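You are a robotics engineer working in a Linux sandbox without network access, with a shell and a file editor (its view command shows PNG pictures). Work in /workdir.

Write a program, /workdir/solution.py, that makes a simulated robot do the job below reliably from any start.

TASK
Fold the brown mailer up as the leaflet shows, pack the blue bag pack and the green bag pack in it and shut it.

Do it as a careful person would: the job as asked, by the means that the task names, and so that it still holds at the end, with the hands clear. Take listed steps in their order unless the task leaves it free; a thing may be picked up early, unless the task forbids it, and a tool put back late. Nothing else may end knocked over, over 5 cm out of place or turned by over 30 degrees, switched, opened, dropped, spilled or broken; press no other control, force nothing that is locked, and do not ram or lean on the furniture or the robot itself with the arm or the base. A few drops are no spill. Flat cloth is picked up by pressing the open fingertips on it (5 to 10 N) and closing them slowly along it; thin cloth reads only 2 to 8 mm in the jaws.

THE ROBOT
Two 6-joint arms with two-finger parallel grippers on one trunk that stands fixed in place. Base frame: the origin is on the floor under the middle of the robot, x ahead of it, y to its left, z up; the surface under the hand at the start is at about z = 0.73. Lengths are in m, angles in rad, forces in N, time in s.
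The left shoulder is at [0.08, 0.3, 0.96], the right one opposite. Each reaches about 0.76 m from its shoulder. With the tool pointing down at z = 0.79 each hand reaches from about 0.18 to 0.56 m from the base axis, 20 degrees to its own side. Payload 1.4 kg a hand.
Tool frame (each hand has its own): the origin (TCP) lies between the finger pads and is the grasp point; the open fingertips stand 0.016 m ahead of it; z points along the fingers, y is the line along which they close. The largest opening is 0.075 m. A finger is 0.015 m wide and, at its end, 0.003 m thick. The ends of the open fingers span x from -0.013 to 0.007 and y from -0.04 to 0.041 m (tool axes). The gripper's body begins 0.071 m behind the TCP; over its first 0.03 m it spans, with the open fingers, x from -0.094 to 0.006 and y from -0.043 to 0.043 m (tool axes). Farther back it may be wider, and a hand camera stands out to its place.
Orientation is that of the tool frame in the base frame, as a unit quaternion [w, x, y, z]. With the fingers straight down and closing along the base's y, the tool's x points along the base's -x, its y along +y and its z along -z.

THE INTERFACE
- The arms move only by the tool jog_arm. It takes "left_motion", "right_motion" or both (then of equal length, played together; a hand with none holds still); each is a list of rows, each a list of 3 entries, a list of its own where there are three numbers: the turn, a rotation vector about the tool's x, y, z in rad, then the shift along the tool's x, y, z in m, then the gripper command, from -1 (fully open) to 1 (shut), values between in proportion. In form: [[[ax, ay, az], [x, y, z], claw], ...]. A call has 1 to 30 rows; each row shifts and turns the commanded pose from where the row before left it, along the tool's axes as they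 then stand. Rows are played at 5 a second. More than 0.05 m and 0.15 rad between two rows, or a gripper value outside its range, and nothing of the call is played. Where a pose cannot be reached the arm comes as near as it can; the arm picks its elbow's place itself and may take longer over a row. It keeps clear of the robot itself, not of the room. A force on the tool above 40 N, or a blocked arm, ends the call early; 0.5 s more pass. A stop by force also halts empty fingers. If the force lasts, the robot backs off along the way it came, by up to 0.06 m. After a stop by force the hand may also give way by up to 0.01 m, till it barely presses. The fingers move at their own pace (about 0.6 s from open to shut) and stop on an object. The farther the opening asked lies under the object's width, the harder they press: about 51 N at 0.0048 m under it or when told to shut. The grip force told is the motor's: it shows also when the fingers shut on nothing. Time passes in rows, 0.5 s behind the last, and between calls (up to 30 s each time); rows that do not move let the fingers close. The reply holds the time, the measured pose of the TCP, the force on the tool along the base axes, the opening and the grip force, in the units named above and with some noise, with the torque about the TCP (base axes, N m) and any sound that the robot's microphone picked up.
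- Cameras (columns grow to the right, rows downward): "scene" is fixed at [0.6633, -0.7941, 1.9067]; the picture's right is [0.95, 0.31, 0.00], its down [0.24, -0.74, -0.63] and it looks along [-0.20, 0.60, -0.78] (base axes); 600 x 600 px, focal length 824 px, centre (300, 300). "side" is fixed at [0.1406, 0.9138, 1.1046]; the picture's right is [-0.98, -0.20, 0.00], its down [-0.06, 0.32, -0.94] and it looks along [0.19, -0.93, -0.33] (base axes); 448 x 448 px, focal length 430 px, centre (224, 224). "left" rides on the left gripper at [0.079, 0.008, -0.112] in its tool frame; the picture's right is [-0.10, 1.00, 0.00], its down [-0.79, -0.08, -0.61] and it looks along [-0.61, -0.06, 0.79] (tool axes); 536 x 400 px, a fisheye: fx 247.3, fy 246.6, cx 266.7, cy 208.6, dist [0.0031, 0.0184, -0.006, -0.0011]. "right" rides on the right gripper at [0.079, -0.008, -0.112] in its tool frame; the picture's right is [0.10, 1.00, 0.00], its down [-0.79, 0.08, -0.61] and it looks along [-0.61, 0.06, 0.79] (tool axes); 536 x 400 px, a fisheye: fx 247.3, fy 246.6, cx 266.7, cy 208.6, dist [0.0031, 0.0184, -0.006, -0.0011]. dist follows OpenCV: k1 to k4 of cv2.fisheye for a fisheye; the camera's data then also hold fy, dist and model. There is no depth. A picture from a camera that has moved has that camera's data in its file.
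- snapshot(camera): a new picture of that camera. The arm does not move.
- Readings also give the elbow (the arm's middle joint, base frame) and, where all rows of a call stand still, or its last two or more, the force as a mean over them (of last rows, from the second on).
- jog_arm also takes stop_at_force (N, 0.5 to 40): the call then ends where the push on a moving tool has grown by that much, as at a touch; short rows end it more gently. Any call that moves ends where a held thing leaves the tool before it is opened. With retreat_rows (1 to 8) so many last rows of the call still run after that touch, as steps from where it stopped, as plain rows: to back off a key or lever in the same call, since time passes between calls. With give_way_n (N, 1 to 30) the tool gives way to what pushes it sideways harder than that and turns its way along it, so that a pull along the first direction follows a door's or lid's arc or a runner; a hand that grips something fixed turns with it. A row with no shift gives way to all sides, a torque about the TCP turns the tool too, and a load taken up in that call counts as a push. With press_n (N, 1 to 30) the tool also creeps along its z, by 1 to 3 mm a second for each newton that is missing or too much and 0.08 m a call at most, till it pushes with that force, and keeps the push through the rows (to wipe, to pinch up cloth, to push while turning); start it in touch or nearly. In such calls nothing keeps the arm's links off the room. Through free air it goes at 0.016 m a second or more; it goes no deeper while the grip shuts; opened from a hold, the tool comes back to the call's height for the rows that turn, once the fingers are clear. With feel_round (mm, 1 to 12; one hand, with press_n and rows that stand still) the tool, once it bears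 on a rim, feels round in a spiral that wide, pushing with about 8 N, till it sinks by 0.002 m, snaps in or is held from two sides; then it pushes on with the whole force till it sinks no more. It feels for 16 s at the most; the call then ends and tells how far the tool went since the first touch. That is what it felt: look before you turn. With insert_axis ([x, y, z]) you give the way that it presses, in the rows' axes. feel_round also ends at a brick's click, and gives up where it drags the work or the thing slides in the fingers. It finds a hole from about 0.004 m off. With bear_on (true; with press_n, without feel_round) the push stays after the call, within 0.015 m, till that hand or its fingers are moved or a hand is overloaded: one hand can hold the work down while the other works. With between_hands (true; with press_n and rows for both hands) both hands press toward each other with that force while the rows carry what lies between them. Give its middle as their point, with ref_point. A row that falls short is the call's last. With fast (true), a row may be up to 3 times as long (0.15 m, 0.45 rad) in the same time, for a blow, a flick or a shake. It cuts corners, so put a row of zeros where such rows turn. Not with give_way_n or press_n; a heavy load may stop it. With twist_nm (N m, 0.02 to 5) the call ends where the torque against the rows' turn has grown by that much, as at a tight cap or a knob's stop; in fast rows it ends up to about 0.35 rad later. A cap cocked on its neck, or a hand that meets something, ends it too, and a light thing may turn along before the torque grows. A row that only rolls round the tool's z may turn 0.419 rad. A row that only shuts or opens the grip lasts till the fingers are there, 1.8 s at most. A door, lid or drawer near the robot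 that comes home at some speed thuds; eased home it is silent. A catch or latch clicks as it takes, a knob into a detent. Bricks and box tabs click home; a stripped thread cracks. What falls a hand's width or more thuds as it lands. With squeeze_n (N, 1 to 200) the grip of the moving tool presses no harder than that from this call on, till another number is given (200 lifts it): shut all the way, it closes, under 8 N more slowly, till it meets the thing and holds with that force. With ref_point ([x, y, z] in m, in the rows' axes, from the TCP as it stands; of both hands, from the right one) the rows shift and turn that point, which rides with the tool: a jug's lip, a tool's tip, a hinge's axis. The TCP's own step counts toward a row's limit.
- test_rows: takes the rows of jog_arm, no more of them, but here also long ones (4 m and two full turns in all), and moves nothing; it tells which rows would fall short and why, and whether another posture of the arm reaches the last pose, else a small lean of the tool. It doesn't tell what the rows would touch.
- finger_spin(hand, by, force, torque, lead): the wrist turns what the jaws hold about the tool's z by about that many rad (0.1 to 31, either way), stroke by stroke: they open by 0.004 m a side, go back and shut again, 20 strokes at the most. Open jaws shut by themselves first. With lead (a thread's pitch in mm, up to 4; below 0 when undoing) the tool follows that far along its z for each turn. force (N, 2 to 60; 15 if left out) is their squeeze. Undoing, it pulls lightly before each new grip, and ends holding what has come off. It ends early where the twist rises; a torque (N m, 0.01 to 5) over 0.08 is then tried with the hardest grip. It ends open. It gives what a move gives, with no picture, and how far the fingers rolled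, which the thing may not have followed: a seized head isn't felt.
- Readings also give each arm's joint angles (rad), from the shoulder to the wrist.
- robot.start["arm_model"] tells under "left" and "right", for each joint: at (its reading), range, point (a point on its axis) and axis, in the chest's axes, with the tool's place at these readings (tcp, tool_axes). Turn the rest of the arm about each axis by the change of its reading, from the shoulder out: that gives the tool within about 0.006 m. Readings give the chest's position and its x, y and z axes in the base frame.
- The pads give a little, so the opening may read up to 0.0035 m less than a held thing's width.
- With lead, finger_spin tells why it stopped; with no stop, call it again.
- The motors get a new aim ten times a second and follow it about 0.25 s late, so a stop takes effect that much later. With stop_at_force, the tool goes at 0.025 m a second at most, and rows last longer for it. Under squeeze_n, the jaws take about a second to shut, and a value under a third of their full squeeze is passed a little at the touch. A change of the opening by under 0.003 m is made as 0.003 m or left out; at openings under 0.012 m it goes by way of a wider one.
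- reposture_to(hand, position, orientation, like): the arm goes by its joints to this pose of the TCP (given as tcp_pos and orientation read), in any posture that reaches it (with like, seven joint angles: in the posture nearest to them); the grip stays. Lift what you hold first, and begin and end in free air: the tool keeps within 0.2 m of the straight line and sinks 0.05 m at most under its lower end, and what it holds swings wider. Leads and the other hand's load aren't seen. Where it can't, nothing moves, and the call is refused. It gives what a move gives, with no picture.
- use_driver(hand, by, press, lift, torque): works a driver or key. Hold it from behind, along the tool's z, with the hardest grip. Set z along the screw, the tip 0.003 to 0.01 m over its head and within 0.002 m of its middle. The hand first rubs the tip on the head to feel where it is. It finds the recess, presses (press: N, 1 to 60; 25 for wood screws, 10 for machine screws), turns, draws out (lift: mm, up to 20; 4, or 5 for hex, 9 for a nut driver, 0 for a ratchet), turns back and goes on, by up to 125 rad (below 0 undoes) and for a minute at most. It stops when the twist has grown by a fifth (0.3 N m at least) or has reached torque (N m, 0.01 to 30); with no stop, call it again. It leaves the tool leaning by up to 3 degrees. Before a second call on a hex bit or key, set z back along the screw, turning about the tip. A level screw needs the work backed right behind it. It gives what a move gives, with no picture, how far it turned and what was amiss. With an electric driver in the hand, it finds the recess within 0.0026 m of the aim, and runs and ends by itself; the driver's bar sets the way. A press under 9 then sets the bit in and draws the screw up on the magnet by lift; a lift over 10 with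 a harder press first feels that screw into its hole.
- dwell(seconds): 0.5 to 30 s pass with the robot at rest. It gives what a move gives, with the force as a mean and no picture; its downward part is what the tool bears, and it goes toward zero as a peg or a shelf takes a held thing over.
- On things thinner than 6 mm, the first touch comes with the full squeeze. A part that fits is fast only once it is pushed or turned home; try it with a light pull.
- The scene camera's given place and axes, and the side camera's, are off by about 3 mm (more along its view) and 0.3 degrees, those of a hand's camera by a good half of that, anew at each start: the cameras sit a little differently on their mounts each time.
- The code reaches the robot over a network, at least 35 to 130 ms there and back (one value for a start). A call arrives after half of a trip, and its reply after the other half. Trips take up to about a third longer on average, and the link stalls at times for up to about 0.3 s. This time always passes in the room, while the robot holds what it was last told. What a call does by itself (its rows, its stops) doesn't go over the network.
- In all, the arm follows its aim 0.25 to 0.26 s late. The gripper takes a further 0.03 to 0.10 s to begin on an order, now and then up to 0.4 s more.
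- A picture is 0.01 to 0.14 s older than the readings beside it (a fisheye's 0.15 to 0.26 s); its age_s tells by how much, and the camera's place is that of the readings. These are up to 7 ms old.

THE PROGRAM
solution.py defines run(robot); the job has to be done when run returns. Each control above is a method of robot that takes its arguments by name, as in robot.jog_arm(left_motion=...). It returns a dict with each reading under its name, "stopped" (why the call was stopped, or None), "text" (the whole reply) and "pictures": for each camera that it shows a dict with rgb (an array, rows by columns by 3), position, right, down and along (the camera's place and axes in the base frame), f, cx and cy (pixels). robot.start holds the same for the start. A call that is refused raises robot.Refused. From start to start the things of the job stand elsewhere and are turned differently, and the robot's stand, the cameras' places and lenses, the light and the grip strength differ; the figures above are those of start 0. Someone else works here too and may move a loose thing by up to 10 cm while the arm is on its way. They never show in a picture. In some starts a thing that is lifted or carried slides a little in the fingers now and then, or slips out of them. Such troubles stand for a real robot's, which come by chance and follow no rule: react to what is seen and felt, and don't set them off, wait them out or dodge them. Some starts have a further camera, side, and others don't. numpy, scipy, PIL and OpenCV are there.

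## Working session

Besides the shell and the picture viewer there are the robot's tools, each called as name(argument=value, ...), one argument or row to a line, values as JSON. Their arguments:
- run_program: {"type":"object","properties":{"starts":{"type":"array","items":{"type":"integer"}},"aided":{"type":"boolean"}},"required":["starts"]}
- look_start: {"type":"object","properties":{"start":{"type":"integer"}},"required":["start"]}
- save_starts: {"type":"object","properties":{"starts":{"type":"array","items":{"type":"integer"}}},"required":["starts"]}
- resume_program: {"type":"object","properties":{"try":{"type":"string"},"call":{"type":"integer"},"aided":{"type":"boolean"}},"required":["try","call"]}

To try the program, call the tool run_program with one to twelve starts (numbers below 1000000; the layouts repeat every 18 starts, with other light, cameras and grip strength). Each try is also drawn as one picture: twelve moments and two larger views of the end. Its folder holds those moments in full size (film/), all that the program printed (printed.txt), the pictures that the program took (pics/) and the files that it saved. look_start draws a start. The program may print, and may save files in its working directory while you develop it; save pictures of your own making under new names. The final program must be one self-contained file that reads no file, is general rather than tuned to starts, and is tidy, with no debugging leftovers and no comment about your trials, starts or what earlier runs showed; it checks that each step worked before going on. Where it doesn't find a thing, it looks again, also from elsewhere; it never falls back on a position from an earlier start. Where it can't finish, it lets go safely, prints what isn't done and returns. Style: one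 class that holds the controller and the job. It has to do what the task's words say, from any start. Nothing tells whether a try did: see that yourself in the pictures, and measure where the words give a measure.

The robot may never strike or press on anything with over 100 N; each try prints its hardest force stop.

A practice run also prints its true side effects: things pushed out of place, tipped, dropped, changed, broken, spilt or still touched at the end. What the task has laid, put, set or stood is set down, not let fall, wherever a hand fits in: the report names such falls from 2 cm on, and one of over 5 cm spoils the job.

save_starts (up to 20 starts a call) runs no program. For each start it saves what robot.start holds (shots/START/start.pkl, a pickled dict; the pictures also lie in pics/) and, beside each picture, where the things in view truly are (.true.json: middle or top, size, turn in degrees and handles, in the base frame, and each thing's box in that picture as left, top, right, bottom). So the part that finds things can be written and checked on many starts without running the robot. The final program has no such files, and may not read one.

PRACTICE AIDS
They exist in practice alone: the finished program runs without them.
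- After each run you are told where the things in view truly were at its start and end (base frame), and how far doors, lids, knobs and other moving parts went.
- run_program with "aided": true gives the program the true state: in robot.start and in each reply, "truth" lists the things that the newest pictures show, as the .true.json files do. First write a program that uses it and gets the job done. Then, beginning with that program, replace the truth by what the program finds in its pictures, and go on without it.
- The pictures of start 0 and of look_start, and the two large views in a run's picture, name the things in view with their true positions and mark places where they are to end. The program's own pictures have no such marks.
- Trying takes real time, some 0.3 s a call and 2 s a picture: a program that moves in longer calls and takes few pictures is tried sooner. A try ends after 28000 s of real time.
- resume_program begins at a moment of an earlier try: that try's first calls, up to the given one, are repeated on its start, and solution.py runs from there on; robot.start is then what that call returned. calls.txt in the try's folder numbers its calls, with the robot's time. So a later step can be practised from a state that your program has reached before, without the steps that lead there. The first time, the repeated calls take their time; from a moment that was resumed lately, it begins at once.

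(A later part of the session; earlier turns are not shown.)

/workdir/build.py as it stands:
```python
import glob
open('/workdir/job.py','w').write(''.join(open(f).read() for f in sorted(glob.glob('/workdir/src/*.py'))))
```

```bash
cd /workdir && cat src/7_lid.py src/9_tail.py dev.py; cat lf.sh lt.sh sh.sh
```

```text
    # ------------------------------------------------------------- packing and lid

    def stow_pack(self, name, level):
        """Lay a pack lengthwise in the middle of the mailer, on `level` packs that are in it already."""
        hand = LEFT if self.packs[name][1] > 0 else RIGHT
        top, turn = 20 + 17 * level, (0, 0, -20)

        def inside(x, y, z, width=None, **more):
            return self.leg((x, y, z), (-90, 0, turn[2]), width, **more)

        def locate():
            self.go({hand: inside(-10, 0, 90, 61)}, rest=4)
            place, score = self.search_pack(name, self.picture(NAME[hand]), self.place + [0, 0, 90], top)
            self.report('inside', name, place, score)
            offset = self.frame()[0].T @ [*(place - self.place)[:2], top]
            return offset if score > 0.55 and (np.abs(offset[:2]) < (35, 45)).all() else None

        def lay(y):
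            self.go({hand: [inside(-4, y, top + 5, pace=10), inside(-4, y, top - 11, pace=8)]}, rest=2)
            self.go({hand: [inside(-4, y, top - 11, 61, rows=4), inside(-4, y, 50, pace=8)]}, squeeze_n=200)

        self.turn_box(hand, 40, 50)
        self.mirror, offset = hand, None
        if self.attempt:
            self.go({hand: dict(inside(-40, 200, 130), swing=True)})
            offset = locate()
            self.go({hand: inside(-40, 200, 130)})
        if offset is None:
            point, turn, middle = self.grip_pack(name, hand, self.find_pack(name, hand) if self.attempt else self.packs[name])
            self.go({hand: [self.spot(point + [0, 0, 20], turn), inside(150, 230, 40), inside(-8, 210, 80), inside(-8, middle, 80)]})
            self.trace('above', hand)
            if self.read_width(hand) < 45:
                raise Trouble(f'the {name} pack has slipped from the jaws')
            lay(middle)
        for _ in range(4):
            offset = locate()
            if offset is None:
                break
            if abs(offset[1]) < 8:
                self.go({hand: inside(-40, 200, 130)})
                self.look()
                return
            x, y = np.clip(offset[0], -12, 8), offset[1]
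            self.go({hand: [inside(x, y, 55, 65), inside(x, y, top - 11, pace=7)]}, rest=1)
            self.go({hand: inside(x, y, top - 11, 0, rows=7)}, squeeze_n=10)
            self.trace('again', hand)
            self.go({hand: inside(x, y, top + 5, pace=8)})
            lay(0)
        raise Trouble(f'the {name} pack is not seen in the middle of the mailer')

    def panel_point(self, name, point, **folds):
        R, t = panel_poses({**self.angle, **folds})[name]
        return R @ point + t

    def fold_wing(self, hand):
        """Sweep a wing forward with one finger, then squeeze it toward the lid with the other behind."""
        def finger(y, ahead, width, force=(0, 0), turn=None, **more):
            point = self.panel_point('lid', (165, y, ahead))
            return self.leg(point, (turn or heel, 0, 43), width, fingertip(1, width), push=(*force, 0), **more)

        def comfort(turn):
            corners = (190, -25, 65), (122, -25, 65), (110, 28, 65), (45, 5, 0), (170, 40, 65)
            return min(0.1, *(self.slack(hand, self.posture(hand, finger(*corner, turn=turn))) for corner in corners))

        def sweep(angle, force=0, clear=3, radius=40, **more):
            c, s = np.cos(angle * DEG), np.sin(angle * DEG)
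            ahead = radius * s - clear * c
            width = np.clip(ahead + np.interp(angle, (100, 135), (25, 6)), 14, 70) if angle > 90 else 65
            return finger(82 + radius * c + clear * s, ahead, width, (-force * c, -force * s), **more)

        self.hold_box(-hand, 418)
        heel = max((88, 90, 86, 92, 84, 95, 81, 98), key=comfort)
        self.go({hand: [dict(finger(190, -25, 65), swing=True), finger(122, -25, 65)]})
        self.go({hand: [sweep(0, pace=12), sweep(15, 1.5, pace=12)]})
        push = self.insist(hand, lambda force: sweep(32, force, rows=3), 3)
        self.go({hand: [sweep(angle, np.interp(angle, (60, 120, 150), (push, 2.5, 0)), pace=12) for angle in range(45, 166, 15)] +
                       [finger(45, 5, 0, rows=4)]}, rest=2)
        self.snap(NAME[hand])
        self.trace('flat', hand)
        if not 4 < self.read_width(hand) < 12:
            raise Trouble('the wing and the lid are not in the jaws')
        self.wait(20)
        self.go({hand: [sweep(angle, rows=3) for angle in (160, 150, 135, 120, 105, 90)] +
                       [finger(125, 40, 65, pace=10), finger(170, 40, 65)]})

    def face_lid(self):
        """Stand the mailer with its front toward the right hand, as long as the lid leaves the front wall free."""
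        if self.angle['lid'] < 15:
            self.turn_box(LEFT, -50, 100)
        self.mirror = LEFT

    def crease_tuck(self):
        """Grip the tuck flap from above and bend it forward, leaning on the lid to keep the mailer down."""
        def jaws(fold, radius=32, width=0, press=0, lid=0, **more):
            point = self.panel_point('tuck', (217.4 + radius, 10 + radius * np.tan(28 * DEG), 0), lid=lid, tuck=fold)
            turn = (-90, fold + lid + self.angle['back'] - 90, -28)
            return self.leg(point, turn, width, push=(0, 0, -press), at=(20, 15, 0), **more)

        self.face_lid()
        lid, tuck = self.angle['lid'], self.angle['tuck']
        self.go({RIGHT: [dict(jaws(tuck, 100, 50, lid=lid), swing=True), jaws(tuck, 65, 50, lid=lid),
                         jaws(tuck, 32, 36, lid=lid, pace=8), jaws(tuck, lid=lid, rows=5)]})
        self.check_grip(RIGHT, 'tuck flap')
        self.go({RIGHT: [jaws(fold, press=8, lid=-fold / 10) for fold in range(5, 96, 10) if fold > tuck]})
        self.snap('scene')
        self.trace('tuck bent', RIGHT)
        self.wait(12)
        self.go({RIGHT: [jaws(80, press=4, lid=-5), jaws(65, press=2), jaws(52), jaws(52, width=30, rows=4), jaws(52, 85, 30)]})

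    def on_tuck(self, lid, tuck, reach, force=(0, 0), height=0, width=50, **more):
        """The right hand's front finger on the tuck flap, `reach` from its crease, pushing backward and down."""
        point = self.panel_point('tuck', (217.4 + reach, 0, -2.5), lid=lid, tuck=tuck) + [0, 0, height]
        return self.leg(point, (-90, min(lid / 2.6, 20), -35), width, fingertip(-1, 50), (force[0], 0, -force[1]), **more)

    def crease_lid(self):
        """Bend the lid forward by leaning on its tuck flap."""
        self.face_lid()
        lid, tuck = self.angle['lid'], self.angle['tuck']
        self.go({RIGHT: [dict(self.on_tuck(lid, tuck, 27, height=35), swing=True), self.on_tuck(lid, tuck, 27, pace=8)]})
        self.go({RIGHT: [self.on_tuck(angle, tuck + min((angle - lid) / 2, 12), 24, (0, 2), pace=10)
                         for angle in np.linspace(lid, 50, 7)[1:]]})
        self.insist(RIGHT, lambda force: self.on_tuck(56, tuck + 12, 24, (0, force), rows=3), 2)
        self.wait(12)
        self.snap('right')
        self.trace('lid bent', RIGHT)
        self.go({RIGHT: [self.on_tuck(48, tuck + 5, 24, rows=4), self.on_tuck(36, tuck, 24, width=70, rows=4),
                         self.on_tuck(30, tuck, 24, height=60, width=70)]})

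    def tuck_lid(self):
        """Push the tuck flap in over the front wall, against the other hand, and press the lid down with the rear finger."""
        def rear(x, z, roll, force=(0, 0), width=50, **more):
            return self.leg((x, 0, z), (-90, roll, -35), width, fingertip(1, 50), (force[0], 0, -force[1]), **more)

        def stop(gap, force=0, height=42, **more):
            return self.leg((58 + gap, 0, height), (-90, -66, -10), 0, push=(-force, 0, 0), **more)

        self.face_lid()
        level, most = ((44, 6.5), (41, 7.3), (46, 6), (39, 8), (43, 7))[self.attempt]
        lid, tuck = self.angle['lid'], min(self.angle['tuck'], 80)
        self.go({RIGHT: [dict(self.on_tuck(lid, tuck, 35, height=35), swing=True), self.on_tuck(lid, tuck, 35, pace=8)],
                 LEFT: [dict(stop(60, height=120), swing=True), stop(20), stop(0, pace=6)]})
        self.trace('placed', RIGHT, LEFT)
        shares = np.arange(1, 7) / 6
        push = [self.on_tuck(np.interp(share, (0, 0.6), (lid, level)), tuck + share * (114 - tuck), 35, (most * share, 1.5), rows=2)
                for share in shares]
        self.go({RIGHT: push, LEFT: [stop(0, max(most * share - 2, 0), rows=2) for share in shares]}, rest=1)
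        self.snap('right')
        for leg in [push[-1]] + [self.on_tuck(angle, 114, 35, (most, 2.5), rows=4) for angle in (54, 62, 69)]:
            self.go({RIGHT: leg})
            self.trace(f'down {self.shortfall(RIGHT, leg):.1f}', RIGHT, LEFT)
            if not -22 < self.shortfall(RIGHT, leg) < 7:
                raise Trouble('the tuck flap does not pass inside the front wall')
        self.go({RIGHT: [rear(0, 79, 16, (0, 4), rows=4), rear(-15, 83, 10, (-2, 4), rows=4), rear(-28, 82, 5, (-2, 5), rows=4),
                         rear(-28, 64, 5, (0, 7), rows=5)], LEFT: stop(0, rows=4)})
        self.wait(10)
        self.snap('right')
        self.trace('held', RIGHT, LEFT)
        self.go({RIGHT: [rear(-28, 66, 5, rows=4), rear(-35, 150, 10, width=70)], LEFT: [stop(20, rows=3), stop(60, height=120)]})

    def press_lid(self):
        """Press the lid home and keep it there till its crease has set."""
        def press(lid, force, height=0, **more):
            point = self.panel_point('lid', (195, 0, -2.5), lid=lid) + [0, 0, height]
            return self.leg(point, (-90, 10, -30), 0, push=(0, 0, -force), **more)

        lid = self.angle['lid']
        self.go({RIGHT: [dict(press(lid, 0, 50), swing=True), press(lid, 0, pace=8), press(max(lid, 80), 4, pace=6),
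                         press(92, 8 + 2 * self.attempt, pace=6)]})
        self.wait(20)
        self.trace('pressed', RIGHT)
        self.go({RIGHT: [press(90, 0, rows=4), press(90, 0, 60)]})

    # --------------------------------------------------------------------- the job

    def persist(self, step, *arguments):
        """Do a step; where it goes wrong, let go, look again and repeat it."""
        for self.attempt in range(ATTEMPTS):
            try:
                return step(*arguments)
            except Trouble as trouble:
                print(f'Setback: {trouble}.')
                self.withdraw()
                if self.attempt == ATTEMPTS - 1:
                    raise
                if self.depth:
                    self.look()

    def fold(self, expected, margin, step, *arguments, clicks=0):
        """Repeat a step till its panels are seen within `margin` degrees of the expected folds, and its tabs are heard."""
        self.clicks = 0
        for self.attempt in range(ATTEMPTS):
            try:
                step(*arguments)
                self.angle.update(expected)
            except Trouble as trouble:
                print(f'Setback: {trouble}.')
                self.withdraw()
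            self.look(expected)
            if all(self.angle[name] > angle - margin for name, angle in expected.items()) and self.clicks >= clicks:
                self.mark(step.__name__ + ''.join(map(str, arguments)))
                return
        raise Trouble(f'the panel {next(iter(expected))} does not stay folded')

    def lay_out(self):
        self.persist(self.survey)
        self.persist(self.move_pack_aside, 'blue', LEFT)
        self.persist(self.move_pack_aside, 'green', RIGHT)
        self.persist(self.align_blank)
        self.persist(self.calibrate_arms, SURVEY_TURNS)
        self.mark('ready')

    def raise_walls(self):
        self.fold({'front': 48}, 23, self.start_front_wall)
        self.fold({'back': 40}, 15, self.start_back_wall)
        self.loose = ('back',)
        self.persist(self.stand_front_wall)
        self.fold({'back': 82}, 14, self.stand_back_wall)

    def fold_ears(self):
        for hand in (LEFT, RIGHT):
            self.fold({('front ear', hand): 88}, 38, self.fold_ear, hand, -1)
            self.fold({('back ear', hand): 88}, 38, self.fold_ear, hand, 1)

    def roll_sides(self):
        for hand in (RIGHT, LEFT):
            self.fold({('outer', hand): 90}, 18, self.roll_side, hand, clicks=2)
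            self.angle.update(side_folds(hand, SEATED))
        self.angle.update(front=90, back=89)
        self.loose = ('lid',)

    def pack(self):
        self.persist(self.stow_pack, 'blue', 0)
        self.mark('blue')
        self.persist(self.stow_pack, 'green', 1)
        self.mark('green')

    def fold_flaps(self):
        for hand in (LEFT, RIGHT):
            self.fold({('wing', hand): 103}, 15, self.fold_wing, hand)
        self.fold({'tuck': 54}, 19, self.crease_tuck)
        self.angle['tuck'] = np.clip(self.angle['tuck'], 52, 56)

    def shut(self):
        self.fold({'lid': 38, 'tuck': 58}, 16, self.crease_lid)
        self.fold({'lid': 88, 'tuck': 92}, 14, self.tuck_lid)
        self.fold({'lid': 91, 'tuck': 89, ('wing', LEFT): 98, ('wing', RIGHT): 98}, 6, self.press_lid)

    def work(self):
        stages = [('lay the work out', self.lay_out), ('raise the front and back walls', self.raise_walls),
                  ('fold the ears in', self.fold_ears), ('roll the side walls over', self.roll_sides),
                  ('put the packs in', self.pack), ('fold the wings and the tuck flap', self.fold_flaps),
                  ('shut the lid', self.shut)]
        for index, (_, stage) in enumerate(stages):
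            try:
                stage()
            except Trouble as trouble:
                self.withdraw()
                print(f'Stopped, because {trouble}. Not done: ' + '; '.join(text for text, _ in stages[index:]) + '.')
                return
        print('The mailer is folded, packed and shut.')


def run(robot):
    MailerJob(robot).work()
"""dev harness: truth, marks, logs"""
import numpy as np,pickle,re
from job import *
np.set_printoptions(precision=1,suppress=True,linewidth=200)
def key(n):
    w=n.split()[2:]
    s={'left':1,'right':-1}.get(w[0])
    if s: return ({'front ear':'front ear','back ear':'back ear','outer wall':'outer','wall top':'top','inner wall':'inner','lid wing':'wing'}[' '.join(w[1:])],s)
    return w[0]
def short(k): return k if isinstance(k,str) else 'LR'[k[1]<0]+''.join(w[0] for w in k[0].split())
class Spy:
    def __init__(s,robot,job): s.r=robot;s.j=job;s.start=robot.start;s.Refused=robot.Refused
    def __getattr__(s,name):
        def f(**k):
            r=getattr(s.r,name)(**k);j=s.j
            j.n+=1;j.note(r)
            e=dict(kind=name,n=j.n,r={a:b for a,b in r.items() if a not in('pictures','truth')},truth=dict(j.truth),target=dict(j.target),error=dict(j.error),place=j.place.copy(),angle=dict(j.angle),st={a:(b.copy() if isinstance(b,(dict,set)) else b) for a,b in j.__dict__.items() if a not in('robot','log','reading','sounds')})
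            if name=='snapshot': e.update(c=k['camera'],cam=r['pictures'][k['camera']],r={a:b for a,b in j.reading.items() if a not in('pictures','truth')},kind='snap')
            j.log.append(e)
            if r.get('stopped') or any('out of reach' in a for a in r): j.say(f"STOP {j.n} {r['stopped']} {[(a,r[a]) for a in r if 'out of reach' in a]}")
            for a in r:
                if 'sound' in a or 'hear' in a: j.say(f'SOUND {j.n} {r[a]}')
            return r
        return f
class Dev(MailerJob):
    DRY=False
    def __init__(s,robot,resume=None):
        s.n=0;s.truth={};s.log=[]
        if resume:
            if isinstance(resume[1],int):
                e=[e for e in pickle.load(open(f'/workdir/runs/{resume[0]}/log.pkl','rb'))['log'] if e['n']==resume[1]][0];st=dict(e['st'],reading=e['r'],sounds=[])
            else: st=pickle.load(open(f'/workdir/runs/{resume[0]}/state_{resume[1]}.pkl','rb'))
            if 'cmd' in st:
                robot.start['arm_model']=st['model'];MailerJob.__init__(s,robot)
                for h,n in NAME.items():
                    s.command[h]=st['cmd'][n];s.width[h]=(1-st['grip'][n])*37.5;s.error[h]=st['par'][n];s.target[h]=st['qc'][n];s.aim[h]=st['aim'][n];s.heading[h]=st['dir'][n];s.sightings[h]=st['obs'][n]
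                s.n=st['n'];s.truth=st['truth']
            else: s.adrift=set();s.clicks=0;s.__dict__.update(st)
            if not s.DRY and 'left_tcp_pos' in robot.start: s.reading=robot.start
        else: MailerJob.__init__(s,robot)
        s.robot=Spy(robot,s);s.note(robot.start)
    def note(s,r):
        t=r.get('truth')
        if t:
            for x in (t['things'] if isinstance(t,dict) else t): s.truth[x['name']]=dict(x,n=s.n)
    def tplace(s):
        m=s.truth['brown mailer'];return np.array([m['centre'][0]*1000,m['centre'][1]*1000,wrap(m['yaw']+90)])
    def tangles(s): return {key(n):t['now'] for n,t in s.truth.items() if 'now' in t}
    def cheat(s,*cams):
        for c in cams: s.robot.snapshot(camera=c)
        s.place=s.tplace();s.angle.update(s.tangles())
    def trace(s,tag,*hands):
        o=f'[{s.n}] {tag}'
        for h in hands: o+=f" {NAME[h][0]}{s.frame()[0].T@(s.where(h)[0]-[*s.place[:2],0])} F{s.frame()[0].T@s.reading[NAME[h]+'_wrist_force']} w{s.read_width(h):.1f}"
        if 'brown mailer' in s.truth:
            m=s.truth['brown mailer'];o+=f" | {s.tplace().round().astype(int)} z{m['centre'][2]*1000-731.5:.0f} t{m['tilt']} "+' '.join(f"{short(key(n))}={t['now']:.0f}"+('' if t['n']==s.n else '?') for n,t in sorted(s.truth.items()) if 'now' in t and abs(t['now'])>1.9 and not re.search(s.HIDE,n))
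        s.say(o,tag)
    def view(s,*a,**k): pass
    def withdraw(s):
        import sys
        s.say(f'[{s.n}] WITHDRAW {sys.exc_info()[1]}');MailerJob.withdraw(s)
    QUIET=();HIDE='xx'
    def report(s,tag,*a):
        if tag=='look':
            pl,an,sh,c,un=a;o=f'[{s.n}] look {pl} {sh:.2f} {c} '
            T=s.tangles() if 'brown mailer' in s.truth else None
            if T is not None: o+=f"err {(pl-s.tplace()+180)%360-180} t{s.truth['brown mailer']['tilt']} "
            o+=' '.join(f'{short(k)}={v:.0f}'+(f"({T.get(k,0):.0f})" if T is not None else '') for k,v in an.items() if k in tuple(un)+s.loose or T is not None and abs(T.get(k,0)-v)>10)
            return s.say(o,tag)
        o=f'[{s.n}] {tag} '+' '.join(f'{x:.2f}' if isinstance(x,(float,np.floating)) else str(x) for x in a)
        if tag=='blank' and 'brown mailer' in s.truth: o+=f' err {(a[0]-s.tplace()+180)%360-180}'
        if tag in('pack','near','laid','inside') and a[0]+' bag pack' in s.truth:
            t=s.truth[a[0]+' bag pack'];o+=f" err {(a[1]-[t['centre'][0]*1000,t['centre'][1]*1000,t['yaw']]+90)%180-90}"
        s.say(o,tag)
    def say(s,o,tag=''):
        open('full.txt','a').write(o+'\n')
        if not(s.QUIET is True or tag in s.QUIET): print(o)
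    def snap(s,*cams):
        for c in cams: s.robot.snapshot(camera=c)
    def mark(s,name):
        st={k:v for k,v in s.__dict__.items() if k not in('robot','log')};st['reading']={k:v for k,v in s.reading.items() if k!='pictures'}
        pickle.dump(st,open(f'state_{name}.pkl','wb'));s.say(f"MARK {name} {s.n} t={s.reading.get('time_s')}",'mark')
    def save(s): pickle.dump(dict(log=s.log,links=s.links,truth=s.truth),open('log.pkl','wb'))
    def route(s,hand,legs):
        st=MailerJob.route(s,hand,legs)
        if st and not s.DRY:
            q=min((x[0] for x in st),key=lambda q:s.slack(hand,q))
            if s.slack(hand,q)<.01:
                import sys;f=sys._getframe(1);names=[]
                while f: names.append(f.f_code.co_name);f=f.f_back
                s.say(f'TIGHT {s.n} {NAME[hand]} {s.slack(hand,q):.2f} {np.array2string(q,precision=2)} {[n for n in names if n not in("go","<dictcomp>")][:2]}')
        return st
    def out_of_reach(s,routes):
        for h,st in routes.items():
            for i,x in enumerate(st):
                if s.slack(h,x[0])<-.05: (print if s.DRY else s.say)(f'REACH {s.n} {NAME[h]} {i} {len(st)} {np.array2string(x[0],precision=2)}');break
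        if not s.DRY: raise Trouble('reach')
def main(f,resume=None):
    def run(robot):
        d=Dev(robot,resume)
        try: f(d)
        except Trouble as e: print('TROUBLE',e);d.trace('end',1,-1)
        finally: d.save()
    return run
#!/bin/bash
grep -v -E "\] (camera|blank|pack|near|laid)" runs/$1/full.txt | sed -E 's/ F\[[^]]*\]//g' | cut -c1-${2:-190}
#!/bin/bash
# lt.sh RUN FROM-MARK [lines] : log after a mark, finished panels hidden
awk -v m="MARK $2" 'index($0,m){p=1} p' runs/$1/full.txt | grep -v -E "\] (camera|blank|near|laid)" | sed -E 's/ [LR](be|fe|i|o|t)=[0-9?-]+//g; s/ z-?0 t0//; s/ (back|front)=(89|9[01])\??//g; s/ [LR]w=10[2-4]\??//g' | cut -c1-${4:-200} | head -${3:-40}
#!/bin/bash
sed -E 's/ [LR](be|fe|i|o|t)=[0-9?-]+//g; s/ z-?0 t0//; s/ (back|front)=(89|9[01])\??//g; s/ [LR]w=10[2-4]\??//g' runs/$1/full.txt | cut -c1-${2:-200}
```

```bash
cd /workdir && ls runs | tail -20; ./lt.sh 067_start39 green 40 230; echo; ./lt.sh 067_start40 green 45 230; cat lg3.py cmp.py
```

```text
065_start27
065_start28
065_start31
065_start32
065_start35
066_start35
067_start36
067_start37
067_start38
067_start39
067_start40
067_start41
067_start42
067_start43
067_start44
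067_start45
067_start46
067_start47
068_start38
069_start41
MARK green 312 t=844.3
[315] grip front wall r[-55.3  49.1  36.6] F[0.1 5.9 5. ] w2.7 | [440 -44 -48]
[320] look [422.6   1.8  -0.9] 0.90 222 err [7.6 4.8 0.1] t0 lid=1(-1)
[323] insist 3.0 -0.9 l[ 67.7 118.1 111.4] F[ 7.6  2.5 -1.1] w64.4 | [415  -3  -1] z0 t1 Lw=16
[325] flat l[ 51.6  55.1 112. ] F[ 4.   4.4 -1.1] w5.9 | [415  -4  -1] Lw=172
[330] look [424.3  -0.3  -1.4] 0.88 216 err [ 9.3  3.7 -0.4] t0 lid=2(-1)(104)
MARK fold_wing1 330 t=904.7
[336] look [422.6   1.9  -1.2] 0.91 436 err [ 7.6  5.9 -0.2] t0 lid=1(-1)
[339] grip front wall l[-51.2  49.4  37.9] F[-4.5  3.6  5.6] w2.3 | [422  -5   1]
[344] look [429.1   2.8   1.8] 0.91 232 err [ 7.1  8.8 -0.2] t0 lid=2(-1)
[347] insist 3.0 -1.5 r[ 67.9 115.9 112.7] F[5.7 3.2 0. ] w64.4 | [422  -6   2] z2 t3 Rw=11
[349] flat r[ 56.6  45.  116.3] F[ 6.4 -0.2 -1.7] w0.0 | [422  -6   2] z2 t2 lid=6 Rw=7
[349] WITHDRAW the wing and the lid are not in the jaws
[369] look [427.4  -1.4   3.1] 0.91 425 err [7.4 5.6 0.1] t0 lid=7(4) Rw=2(2)
[372] grip front wall l[-51.2  49.2  38.6] F[-4.2  4.9  5.1] w2.7 | [426  -7   5] lid=4
[377] look [428.8  -4.1   1.8] 0.95 202 err [ 6.8  6.9 -0.2] t0 lid=7(4)
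[380] insist 3.0 -1.2 r[ 63.6 115.2 110.2] F[ 7.9  3.1 -1.6] w64.7 | [421 -11   2] z2 t2 lid=4? Rw=13
[382] flat r[ 46.7  43.5 111.9] F[ 6.1 -0.8 -1.8] w0.0 | [421 -11   2] z2 t2 lid=10 Rw=9
[382] WITHDRAW the wing and the lid are not in the jaws
[402] look [429.9  -5.5   2.7] 0.88 416 err [ 5.9  4.5 -0.3] t0 lid=7(4) Rw=4(4)
[405] grip front wall l[-51.5  50.   37.1] F[-5.   4.1  5.7] w2.7 | [428 -10   5] Lw=101 lid=5 Rw=4?
[410] look [425.8  -1.8   1.7] 0.86 242 err [ 5.8  8.2 -0.3] t0 lid=7(5)
[413] insist 3.0 -0.3 r[ 64.1 116.3 110.3] F[ 6.5  3.1 -1.2] w64.7 | [420 -10   2] z2 t2 Lw=101 lid=5? Rw=14
[415] flat r[ 49.7  44.4 112.6] F[ 5.1  0.1 -1.9] w0.0 | [419 -10   2] z2 t1 Lw=101 lid=10 Rw=9
[415] WITHDRAW the wing and the lid are not in the jaws
[435] look [425.7  -4.6   2.8] 0.89 435 err [ 5.7  5.4 -0.2] t0 lid=7(5) Rw=6(5)
[438] grip front wall l[-51.3  49.6  36.5] F[-4.2  4.3  3.8] w2.7 | [424 -10   5] Lw=101 lid=5 Rw=5?
[443] look [425.5  -3.    1.4] 0.84 224 err [ 5.5 10.  -0.6] t0 lid=7(5)
[446] insist 3.0 -0.8 r[ 63.6 116.  110.2] F[ 6.6  2.9 -1. ] w64.7 | [419 -13   2] z2 t2 Lw=101 lid=5? Rw=14
[448] flat r[ 49.2  44.8 112.1] F[ 6.1 -1.1 -1.8] w0.0 | [419 -12   1] z2 t1 Lw=101 lid=10 Rw=9
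[448] WITHDRAW the wing and the lid are not in the jaws
[468] look [422.6 -11.1   1.4] 0.83 433 err [ 5.6  4.9 -0.6] t0 lid=8(6) Rw=6(5)
[471] grip front wall l[-51.4  48.8  36.8] F[-3.6  4.3  4.1] w2.7 | [421 -16   4] Lw=101 lid=6 Rw=5?
[476] look [423.9  -1.8   1.7] 0.90 220 err [ 4.9  8.2 -0.3] t0 lid=8(6)
[479] insist 3.0 -0.5 r[ 63.2 116.4 109.1] F[ 5.7  3.1 -0.8] w64.7 | [418 -10   2] z2 t1 Lw=101 lid=6? Rw=15
[481] flat r[ 48.6  45.3 112. ] F[ 5.7 -0.  -2.2] w0.0 | [418 -10   2] z2 t1 Lw=101 lid=11 Rw=10
[481] WITHDRAW the wing and the lid are not in the jaws
[501] look [424.2  -5.    2.2] 0.83 436 err [ 5.2  5.  -0.8] t0 lid=8(6) Rw=4(7)
[501] WITHDRAW the panel ('wing', -1) does not stay folded

MARK green 351 t=968.4
[354] grip front wall r[-54.   45.8  36.7] F[-1.9  3.6  5.4] w2.5 | [457 -48 -56]
[359] look [424.6  -2.6  -3.4] 0.92 207 err [ 1.6  3.4 -0.4] t0 lid=1(-1)
[362] insist 3.0 -0.7 l[ 68.8 117.  109.8] F[ 8.2  2.4 -0.6] w64.4 | [422  -6  -3] z0 t1 Lw=12
[364] flat l[ 53.9  47.4 111.6] F[ 6.9  0.1 -1.4] w0.0 | [422  -6  -3] Lw=9 lid=7
[364] WITHDRAW the wing and the lid are not in the jaws
[384] look [428.8  -5.   -4.9] 0.78 436 err [1.8 4.  0.1] t0 lid=12(9) Lw=10(7)
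[387] grip front wall r[-53.6  49.7  36.6] F[-2.6  3.7  4.3] w2.5 | [430 -10  -7] Lw=7? lid=9
[392] look [427.3  -0.7  -3.5] 0.90 198 err [ 1.3  4.3 -0.5] t0 lid=12(9)
[395] insist 3.0 -5.4 l[ 53.8 116.2 106.9] F[ 7.5  3.4 -1.7] w64.6 | [425  -5  -3] z0 t1 Lw=22 lid=9?
[397] flat l[ 42.   46.2 109.1] F[ 8.   0.6 -1.5] w0.0 | [425  -5  -3] Lw=12 lid=14
[397] WITHDRAW the wing and the lid are not in the jaws
[417] look [429.1  -1.9  -4.6] 0.86 437 err [1.1 5.1 0.4] t0 lid=12(9) Lw=11(8)
[420] grip front wall r[-53.5  49.   36.5] F[-2.5  3.2  5.2] w2.5 | [430  -6  -7] Lw=8? lid=9
[425] look [426.4   2.   -2.8] 0.92 193 err [1.4 4.  0.2] t0 lid=12(9)
[428] insist 3.0 -3.9 l[ 55.8 115.7 106.2] F[ 7.4  3.6 -1.6] w64.9 | [425  -2  -3] z0 t1 Lw=22 lid=9?
[430] flat l[ 41.6  43.5 109.1] F[ 4.7 -0.5 -0.9] w0.0 | [424  -2  -3] Lw=13 lid=14
[430] WITHDRAW the wing and the lid are not in the jaws
[450] look [431.9  -0.1  -4.7] 0.81 452 err [ 1.9  3.9 -0.7] t0 lid=11(8) Lw=11(9)
[453] grip front wall r[-54.   50.9  34.8] F[-3.3  3.7  3.3] w2.5 | [433  -5  -7] Lw=9? lid=9
[458] look [427.8   3.3  -2.8] 0.92 190 err [0.8 3.3 0.2] t0 lid=11(9)
[461] insist 3.0 -5.3 l[ 55.5 114.9 107.8] F[ 6.   2.9 -1. ] w64.6 | [426   0  -3] z2 t1 Lw=21 lid=9?
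[463] flat l[ 41.1  44.6 110.2] F[ 6.3 -1.5 -2.3] w0.0 | [426   0  -3] z0 t1 Lw=13 lid=14
[463] WITHDRAW the wing and the lid are not in the jaws
[483] look [431.7   3.1  -4.3] 0.81 450 err [-0.3  5.1 -0.3] t0 lid=12(9) Lw=11(10)
[486] grip front wall r[-53.2  50.5  34.8] F[-0.7  2.4  5. ] w2.5 | [433  -2  -6] Lw=10? lid=9
[491] look [426.8   1.9  -2.3] 0.92 190 err [1.8 3.9 0.7] t0 lid=12(9)
[494] insist 3.0 -6.0 l[ 53.4 115.5 107.4] F[ 8.3  3.8 -0.6] w64.6 | [425  -2  -3] z0 t1 Lw=23 lid=9?
[496] flat l[ 42.3  45.2 108.6] F[ 6.3 -1.5 -1.7] w0.0 | [426  -3  -3] z0 t1 Lw=14 lid=15
[496] WITHDRAW the wing and the lid are not in the jaws
[516] look [433.6  -1.3  -4.9] 0.84 441 err [1.6 4.7 0.1] t0 lid=13(10) Lw=13(11)
[516] WITHDRAW the panel ('wing', 1) does not stay folded
import pickle,sys,numpy as np
import build
from dev import *
D=pickle.load(open(f'runs/{sys.argv[1]}/log.pkl','rb'));h=sys.argv[4]
for e in D['log']:
    if int(sys.argv[2])<=e['n']<=int(sys.argv[3]) and e['kind']!='snap':
        r=e['r'];T={short(key(n)):t['now'] for n,t in e['truth'].items() if 'now' in t and t['n']==e['n']}
        print(e['n'],r['time_s'],np.array(r[h+'_tcp_pos'])*1000,r[h+'_wrist_force'],r[h+'_grip_width'],r[h+'_finger_force'],*[f'{k}={T.get(k)}' for k in sys.argv[5:]],r.get('heard',''))
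import sys,pickle,cv2,numpy as np
from mont import mont
# cmp.py cols scale crop(x0,y0,x1,y1) run:n ...
ims=[];c=[int(x) for x in sys.argv[3].split(',')];cache={}
for a in sys.argv[4:]:
    run,ns=a.split(':');run=run if 'start' in run else run[:3]+'_start'+run[3:]
    D={e['n']:e for e in pickle.load(open(f'runs/{run}/log.pkl','rb'))['log']}
    for n in ns.split(','):
        im=D[int(n)]['cam']['rgb'][c[1]:c[3],c[0]:c[2],::-1].copy();im=cv2.resize(im,None,fx=float(sys.argv[2]),fy=float(sys.argv[2]),interpolation=cv2.INTER_CUBIC)
        im=(255*(im/255.)**.7).astype(np.uint8);cv2.putText(im,f'{run[9:]}:{n}',(5,22),0,.7,(0,0,255),2);ims.append(im)
cv2.imwrite('v/a.png',mont(ims,int(sys.argv[1])))
```

```bash
cd /workdir && ./lt.sh 067_start47 ready 40 230; cat t21.py; ls runs/067_start39 runs/067_start39/pics | head -30
```

```text
MARK ready 81 t=177.5
[88] pinch r[-88.9  46.1   7.5] F[-4.2 -4.5 12.7] w55.3 | [432  38 -60] 
[90] wedge l[-89.7 -68.   12.8] F[-4.2  1.4  5.4] w26.3 | [431  24 -66] 
[91] grip front wall l[-96.  -65.7  10. ] F[ 1.2 -1.5 -3.4] w0.0 | [431  23 -67] 
[91] WITHDRAW the front wall is not in the jaws
[107] look [438.7  24.3 -66.3] 0.87 569 err [6.7 1.3 0.7] t0 front=1(-0)
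[114] pinch r[-87.3  48.8   7.6] F[-4.7 -4.  12.5] w55.1 | [431  24 -67] 
[116] wedge l[-91.  -68.5  13.7] F[-4.2  2.3  5.9] w26.0 | [429  11 -73] 
[117] grip front wall l[-96.8 -63.9   9.1] F[ 1.4 -2.7 -3.3] w0.0 | [429  10 -73] 
[117] WITHDRAW the front wall is not in the jaws
[133] look [437.7  11.2 -72.9] 0.81 578 err [7.7 2.2 0.1] t0 front=-0(0)
[144] pinch r[-89.2  49.5   7.4] F[-3.2 -3.9 13.2] w53.2 | [435  39 -63] 
[144] WITHDRAW the edge of the front wall is not pinched
[160] look [443.5  40.6 -63.4] 0.80 568 err [ 7.5  1.6 -0.4] t0 front=-2(0)
[167] pinch r[-87.4  48.8   7.1] F[-4.4 -3.2 13. ] w52.5 | [435  40 -64] 
[167] WITHDRAW the edge of the front wall is not pinched
[183] look [443.2  40.2 -63.3] 0.85 564 err [ 7.2  1.2 -0.3] t0 front=0(0)
[190] pinch r[-87.3  48.8   7.6] F[-2.5 -4.6 13.1] w52.9 | [435  40 -64] 
[190] WITHDRAW the edge of the front wall is not pinched
[206] look [443.2  40.4 -63.2] 0.82 556 err [ 7.2  1.4 -0.2] t0 front=1(0)
[206] WITHDRAW the panel front does not stay folded
"""clearance of the hand to the wing in the back ear sweep"""
import build
from job import *
import model
from model import FING,BODY,_cyl,gap
cam=np.vstack([_cyl([-16,0,-120],[75,8,-120],5),_cyl([83,8,-130],[83,8,-108],14)])
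parts=dict(f=np.vstack([FING,FING*[1,-1,1]]),b=BODY,c=cam)
def G(P,ang): return gap(np.c_[-P[:,1],P[:,0],P[:,2]-1.5],ang)
def run(pitch,height,radius,rolls,back,lag=0,heel=86):
    o={}
    way=[(0,34,80,90),(0,34,62,60),(0,34,45,30),(0,26,radius,height),(0,14,radius,height)]+[(a,4,radius,height) for a in range(0,149,8)]
    for a,clear,r,z in way:
        al=np.array([-np.sin(a*DEG),np.cos(a*DEG),0]);out=np.array([np.cos(a*DEG),np.sin(a*DEG),0])
        p=np.array([55,90,z])+r*al+clear*out+[0,0,0];R=attitude(heel,np.interp(a+lag,*rolls),pitch)
        for k,P in parts.items():
            Q=(P-fingertip())@R.T+p;g=G(Q,{'bw':back,'lbe':max(a-8,-14),'fw':90,'lfe':86})
            for n in('llW','l','tf','bw','low','liw','lfe','fw'):
                o[k,n]=min(o.get((k,n),(99,)),(round(g[n]),a))
    return {''.join(k):v for k,v in o.items() if v[0]<16}
for back in(85,92):
  print(back)
  for pitch,h,r,rolls in((24,18,31,((30,130),(0,-30))),(30,18,31,((30,130),(0,-30))),(30,23,31,((30,130),(0,-30))),(30,23,34,((10,110),(0,-30))),(33,24,34,((10,110),(0,-30)))):
    print(pitch,h,r,rolls,run(pitch,h,r,rolls,back))
runs/067_start39:
calls.txt
film
film.png
full.txt
log.pkl
pics
printed.txt
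solution.py
state_blue.pkl
state_fold_ear-1-1.pkl
state_fold_ear-11.pkl
state_fold_ear1-1.pkl
state_fold_ear11.pkl
state_fold_wing1.pkl
state_green.pkl
state_ready.pkl
state_roll_side-1.pkl
state_roll_side1.pkl
state_stand_back_wall.pkl
state_start_back_wall.pkl
state_start_front_wall.pkl

runs/067_start39/pics:
000_left.json
000_left.png
000_right.json
000_right.png
000_scene.json
000_scene.png
```

```bash
cd /workdir && for r in runs/06[1-7]_start*; do [ -f $r/full.txt ] && grep -H -E "\] (insist|flat)" $r/full.txt | grep -v tuck= | sed -E 's/runs\///; s/\/full.txt//; s/ [LR](be|fe|i|o|t)=[0-9?-]+//g; s/ (back|front)=(89|9[01])\??//g; s/ [LR]w=10[1-4]\??//g; s/\| \[[^]]*\]//' | awk '/insist/{printf "%s ", $0} /flat/{sub(/^.*F\[[^]]*\]/,""); print "=>" $0}' | head -2; done 2>/dev/null | cut -c1-200 | tail -50
```

```text
=> w5.8  z0 t0 Lw=172
=> w5.6  z0 t0 Lw=172
=> w6.6  z0 t0 Rw=172
=> w5.9  z-0 t0 Lw=172
=> w5.9  z0 t0 Rw=172
=> w6.5  z0 t0 Lw=172
=> w6.5  z0 t0 Rw=172
=> w6.3  z-0 t0 Lw=172
=> w5.9  z0 t0 Rw=172
=> w5.1  z-0 t0 Lw=172
=> w6.1  z0 t0 Lw=172
=> w6.5  z0 t0 Rw=172
=> w5.5  z-0 t0 Lw=172
=> w6.6  z0 t0 Rw=172
=> w6.2  z-0 t0 Lw=172
=> w6.9  z0 t0 Rw=172
=> w0.0  z0 t0 Lw=5 lid=7
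=> w6.3  z0 t0 Lw=172
=> w5.8  z-0 t0 Lw=172
=> w5.8  z0 t0 Rw=172
=> w6.3  z-0 t0 Lw=172
=> w6.0  z-0 t0 Rw=172
=> w6.7  z-0 t0 Lw=172
=> w7.0  z0 t0 Rw=172
065_start27:[384] insist 3.0 -3.6 l[ 64.3 117.6 111.1] F[ 7.9  2.3 -1.9] w65.1  z2 t1 Lw=15 => w6.8  z-0 t0 Lw=172
065_start27:[408] insist 3.0 -2.4 r[ 65.5 118.2 111.4] F[ 8.2  3.6 -2.4] w64.5  z2 t1 Rw=24 => w6.6  z0 t0 Rw=172
065_start28:[325] insist 3.0 -0.2 l[ 68.  120.5 113.8] F[ 7.2  5.  -2.2] w64.3  z0 t0 Lw=16 => w6.5  z0 t0 Lw=172
065_start28:[349] insist 3.0 -2.6 r[ 64.4 118.7 110.5] F[ 7.3  2.  -0.1] w65.3  z2 t3 Rw=14 => w5.8  z0 t0 front=88 Rw=172
065_start31:[365] insist 3.0 -1.4 l[ 68.1 116.4 112.3] F[ 7.8  4.1 -1.9] w64.4  z0 t0 Lw=14 => w7.0  z-0 t0 Lw=172
065_start31:[389] insist 3.0 2.0 r[ 72.5 117.1 110.7] F[ 8.5  2.9 -1.8] w64.4  z2 t1 Rw=14 => w6.3  z-0 t0 Rw=172
065_start32:[320] insist 3.0 -2.6 l[ 65.6 118.  110. ] F[ 9.2  3.4 -1.9] w64.4  z2 t1 Lw=17 => w6.3  z-0 t0 Lw=172
065_start32:[344] insist 3.0 0.5 r[ 69.6 117.  111.1] F[ 7.9  3.9 -1.5] w64.4  z0 t1 Rw=21 => w6.3  z0 t0 Rw=172
065_start35:[335] insist 3.0 -2.4 l[ 67.1 117.8 108.8] F[ 8.6  3.5 -2.6] w65.3  z0 t1 Lw=15 => w7.4  z-0 t0 Lw=172
065_start35:[359] insist 3.0 0.0 r[ 70.  117.4 112.3] F[ 7.1  2.9 -2.4] w64.3  z0 t1 Rw=18 => w6.7  z-0 t0 Rw=172
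067_start36:[349] insist 3.0 -2.9 l[ 65.4 118.9 113.6] F[ 5.6  2.7 -1.8] w64.4  z0 t1 Lw=15 => w6.0  z-0 t0 Lw=172
067_start36:[373] insist 3.0 3.3 r[ 74.5 117.9 111.9] F[ 8.7  3.6 -2.3] w64.4  z0 t1 Rw=16 => w6.4  z-0 t0 Rw=172
067_start37:[343] insist 3.0 0.6 l[ 70.8 117.1 110.7] F[ 7.4  4.1 -1.9] w64.4  z0 t1 Lw=14 => w6.2  z0 t0 Lw=172
067_start37:[367] insist 3.0 1.2 r[ 70.8 116.8 113.1] F[ 7.5  3.6 -1.8] w64.4  z0 t1 Rw=15 => w6.7  z0 t0 Rw=172
067_start39:[323] insist 3.0 -0.9 l[ 67.7 118.1 111.4] F[ 7.6  2.5 -1.1] w64.4  z0 t1 Lw=16 => w5.9  z0 t0 Lw=172
067_start39:[347] insist 3.0 -1.5 r[ 67.9 115.9 112.7] F[5.7 3.2 0. ] w64.4  z2 t3 Rw=11 => w0.0  z2 t2 lid=6 Rw=7
067_start40:[362] insist 3.0 -0.7 l[ 68.8 117.  109.8] F[ 8.2  2.4 -0.6] w64.4  z0 t1 Lw=12 => w0.0  z0 t0 Lw=9 lid=7
067_start40:[395] insist 3.0 -5.4 l[ 53.8 116.2 106.9] F[ 7.5  3.4 -1.7] w64.6  z0 t1 Lw=22 lid=9? => w0.0  z0 t0 Lw=12 lid=14
067_start42:[349] insist 3.0 -1.4 l[ 69.4 117.1 111.4] F[ 7.7  2.5 -2. ] w65.3  z0 t1 Lw=11 => w6.0  z0 t0 Lw=172
067_start42:[373] insist 3.0 -1.4 r[ 69.1 117.2 113.2] F[ 7.7  2.6 -1.6] w64.3  z2 t1 Rw=18 => w6.5  z-0 t0 Rw=172
067_start43:[335] insist 3.0 0.3 l[ 70.5 117.  109.5] F[ 7.7  1.9 -1.5] w65.2  z0 t1 Lw=13 => w6.3  z-0 t0 Lw=172
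067_start43:[359] insist 3.0 4.0 r[ 74.3 116.2 112.8] F[ 8.5  3.7 -0.7] w64.4  z0 t0 Rw=19 => w6.1  z0 t0 Rw=172
067_start44:[351] insist 3.0 -0.7 l[ 70.8 115.6 111.2] F[ 7.9  2.3 -1.3] w65.3  z0 t1 Lw=12 => w6.3  z0 t0 Lw=172
067_start44:[375] insist 3.0 0.1 r[ 71.  116.6 109.1] F[ 8.1  2.7 -1.4] w64.3  z0 t0 Rw=22 => w6.7  z-0 t0 Rw=172
067_start45:[382] insist 3.0 0.2 l[ 70.  117.1 112.7] F[ 7.2  3.1 -0.9] w65.3  z0 t1 Lw=13 => w5.7  z0 t0 Lw=172
067_start45:[406] insist 3.0 -0.7 r[ 69.2 116.6 110.7] F[ 9.6  3.5 -1.1] w64.2  z0 t1 Rw=16 => w7.3  z0 t0 Rw=172
```

```bash
cd /workdir && for r in runs/06[1-7]_start*; do [ -f $r/full.txt ] && grep -H -E "\] (pinch|wedge|grip front wall)" $r/full.txt | head -3 | sed -E 's/runs\///; s/\/full.txt//' | awk 'NR==1{printf "%s ", $0} NR==2{sub(/^[^ ]* /,""); sub(/F\[[^]]*\]/,""); printf "%s ", $0} NR==3{sub(/^.*F\[[^]]*\]/,""); sub(/\|.*/,""); print "=>" $0}'; done 2>/dev/null | cut -c1-220
```

```text
061_start18:[115] pinch l[-82.4  47.4   6.2] F[-5.8 -2.4 12.3] w63.2 | [409 -49  67] z-0 t0 front=9 wedge r[-86.8 -62.7  10.8]  w26.1 | [409 -48  67] z0 t0 front=11 => w2.6 
061_start19:[95] pinch r[-84.   51.4   6.5] F[-5.5 -2.4 12.3] w61.2 | [391  44 -59] z-0 t0 front=9 wedge l[-90.6 -71.6  11.1]  w26.2 | [391  42 -60] z-0 t0 front=11 => w2.7 
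061_start20:[96] pinch r[-83.2  49.2   4.8] F[-5.8 -4.  12.5] w60.5 | [434  39 -63] z-0 t0 front=9 wedge l[-90.8 -69.5   9.9]  w25.9 | [434  39 -63] z-0 t0 front=11 => w2.6 
061_start21:[111] pinch r[-82.   52.1   5.5] F[-4.3 -3.4 12.4] w53.6 | [452  41 -60] z0 t0  pinch r[-84.2  52.2   5.4]  w58.8 | [451  41 -60] z-0 t0 front=9 => w25.9 
061_start22:[95] pinch l[-83.3  48.3   6.6] F[-6.4 -3.8 12.1] w63.2 | [427 -32  62] z-0 t0 front=9 wedge r[-88.8 -65.3  11.1]  w25.7 | [427 -32  62] z-0 t0 front=12 => w2.3 
061_start23:[117] pinch r[-82.6  47.2   5.9] F[-3.7 -3.6 13.3] w62.3 | [436  55 -65] z-0 t0 front=9 wedge l[-87.8 -61.5  11.4]  w26.3 | [436  55 -65] z-0 t0 front=11 => w2.5 
061_start24:[94] pinch r[-85.2  52.    5.1] F[-5.6 -3.3 12.4] w60.5 | [437  32 -61] z-0 t0 front=10 wedge l[-86.9 -68.9  12.8]  w26.2 | [437  32 -61] z-0 t0 front=12 => w2.4 
061_start25:[98] pinch l[-84.4  50.    7.5] F[-5.4 -5.  13. ] w64.0 | [436 -35  61] z-0 t0 front=10 wedge r[-89.  -67.2  11.3]  w26.1 | [436 -35  61] z-0 t0 front=12 => w2.7 
061_start26:[88] pinch r[-82.3  53.2   5.6] F[-5.3 -4.5 12.8] w54.4 | [441  49 -61] z0 t0  pinch r[-82.8  52.6   5.1]  w62.1 | [439  49 -61] z-0 t0 front=9 => w26.0 
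064_start27:[124] pinch l[-83.9  51.7   7.2] F[-6.2 -3.6 13.5] w63.8 | [441 -47  66] z-0 t0 front=8 wedge r[-89.7 -65.4  11.7]  w26.2 | [441 -32  72] z0 t0  => w0.0 
064_start28:[98] pinch r[-82.3  53.9   5.3] F[-5.8 -3.8 12.8] w62.5 | [433  34 -62] z-0 t0 front=9 wedge l[-87.9 -67.7  12.5]  w26.0 | [433  34 -62] z-0 t0 front=12 => w2.5 
064_start29:[83] pinch r[-82.5  48.9   6.4] F[-5.4 -2.8 12.7] w62.8 | [441  35 -61] z-0 t0 front=9 wedge l[-93.8 -73.6  13.4]  w25.4 | [442  34 -61] z-0 t0 front=11 => w2.7 
064_start30:[147] pinch l[-81.7  50.6   6.7] F[-5.7 -3.9 13.1] w65.8 | [413 -40  61] z-0 t0 front=9 wedge r[-89.5 -63.2   9.8]  w26.0 | [414 -39  61] z-0 t0 front=12 => w2.5 
064_start31:[123] pinch l[-81.3  48.6   6.5] F[-5.1 -3.6 13.6] w64.4 | [439 -48  67] z-0 t0 front=10 wedge r[-89.1 -66.2  11.2]  w25.9 | [439 -48  67] z0 t0 front=11 => w2.6 
064_start32:[91] pinch l[-82.4  48.3   7.2] F[-5.4 -2.9 14.2] w65.3 | [432 -31  60] z-0 t0 front=9 wedge r[-89.6 -64.6  10.4]  w25.7 | [432 -31  60] z-0 t0 front=12 => w2.6 
064_start33:[95] pinch r[-86.7  50.9   7. ] F[-5.7 -4.1 12.7] w60.5 | [423  30 -59] z-0 t0 front=10 wedge l[-88.  -68.   14.2]  w25.8 | [423  30 -59] z-0 t0 front=12 => w2.4 
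064_start34:[97] pinch l[-84.   50.6   7.4] F[-5.7 -5.2 13.4] w61.2 | [467 -50  64] z-0 t0 front=9 wedge r[-88.8 -66.7  11.9]  w26.0 | [467 -50  64] z-0 t0 front=12 => w2.5 
064_start35:[93] pinch l[-84.8  49.4   6.9] F[-5.7 -3.  13. ] w60.7 | [430 -40  61] z-0 t0 front=9 wedge r[-90.5 -64.   11.2]  w26.2 | [431 -39  61] z-0 t0 front=11 => w2.6 
065_start27:[124] pinch l[-81.6  52.6   6.9] F[-4.3 -3.6 13.5] w53.0 | [443 -47  66] z0 t0  pinch l[-83.7  51.4   6.3]  w61.2 | [443 -47  66] z-0 t0 front=8 => w26.2 
065_start28:[98] pinch r[-83.2  51.3   5.2] F[-5.6 -4.  13.1] w61.1 | [434  35 -62] z-0 t0 front=9 wedge l[-88.4 -68.2  13.1]  w26.0 | [434  35 -62] z-0 t0 front=12 => w2.5 
065_start31:[123] pinch l[-82.4  47.4   8. ] F[-5.1 -3.6 13.7] w62.5 | [440 -48  67] z-0 t0 front=9 wedge r[-88.2 -67.9  12.4]  w25.9 | [440 -48  67] z-0 t0 front=12 => w2.6 
065_start32:[91] pinch l[-84.   49.3   8.1] F[-5.6 -2.9 14.2] w63.7 | [431 -31  60] z-0 t0 front=9 wedge r[-89.7 -65.6  10.9]  w25.7 | [431 -31  60] z-0 t0 front=12 => w2.6 
065_start35:[93] pinch l[-84.6  48.2   7.6] F[-5.8 -3.1 12.9] w60.5 | [432 -39  61] z-0 t0 front=9 wedge r[-90.1 -65.   10.7]  w25.9 | [432 -38  61] z-0 t0 front=11 => w2.6 
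067_start36:[115] pinch l[-83.8  53.2   5.3] F[-5.7 -3.2 11.6] w60.5 | [406 -55  66] z-0 t0 front=9 wedge r[-89.8 -64.3  10.8]  w26.2 | [407 -54  66] z0 t0 front=11 => w2.5 
067_start37:[109] pinch r[-85.5  47.7   7.7] F[-5.2 -3.  11.9] w61.9 | [383  33 -59] z-0 t0 front=9 wedge l[-88.7 -67.2  12.5]  w25.8 | [383  33 -59] z-0 t0 front=12 => w2.5 
067_start38:[134] pinch r[-81.7  49.5   6.4] F[-5.2 -3.4 12.5] w65.3 | [434  30 -62] z-0 t0 front=9 wedge l[-88.1 -64.1  10.1]  w26.4 | [435  26 -63] z0 t0 front=10 => w2.6 
067_start39:[95] pinch r[-84.8  45.2   6.4] F[-5.4 -4.1 12.1] w62.4 | [450  34 -60] z-0 t0 front=10 wedge l[-89.2 -67.5  11. ]  w25.7 | [450  34 -60] z-0 t0 front=12 => w2.3 
067_start40:[95] pinch l[-83.7  48.3   5.8] F[-5.5 -4.5 12.9] w63.0 | [428 -43  60] z-0 t0 front=9 wedge r[-85.7 -68.7  14.1]  w26.0 | [429 -36  62] z-0 t0  => w0.0 
067_start41:[99] pinch r[-85.8  46.7   5.9] F[-4.8 -3.7 12.5] w53.4 | [437  47 -66] z0 t0  pinch r[-85.9  48.    6.2]  w56.2 | [437  47 -66] z-0 t0 front=10 => w25.9 
067_start42:[93] pinch r[-84.8  50.5   6.7] F[-4.6 -3.5 12.5] w52.8 | [430  25 -61] z0 t0  pinch r[-85.8  50.6   6.9]  w60.8 | [429  27 -62] z-0 t0 front=10 => w25.6 
067_start43:[100] pinch l[-86.1  48.5   7.1] F[-6.5 -4.4 12.2] w60.2 | [445 -34  61] z-0 t0 front=9 wedge r[-88.8 -69.3  12.2]  w26.0 | [446 -33  62] z-0 t0 front=11 => w2.7 
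067_start44:[97] pinch r[-86.2  49.8   6.9] F[-5.7 -3.9 13.2] w61.0 | [438  37 -61] z-0 t0 front=10 wedge l[-86.5 -63.6  11.4]  w26.0 | [439  36 -61] z-0 t0 front=12 => w58.5 
067_start45:[154] pinch l[-83.8  49.5   6.4] F[-5.7 -3.  13.1] w65.0 | [443 -57  66] z-0 t0 front=9 wedge r[-88.6 -65.2  13.1]  w26.0 | [443 -57  66] z-0 t0 front=12 => w2.3 
067_start46:[94] pinch r[-85.2  52.1   5.8] F[-5.6 -4.4 11.7] w60.7 | [432  36 -62] z-0 t0 front=9 wedge l[-89.5 -66.   11.8]  w26.2 | [432  36 -62] z-0 t0 front=12 => w2.5 
067_start47:[88] pinch r[-88.9  46.1   7.5] F[-4.2 -4.5 12.7] w55.3 | [432  38 -60] z0 t0  wedge l[-89.7 -68.   12.8]  w26.3 | [431  24 -66] z0 t0  => w0.0 
```

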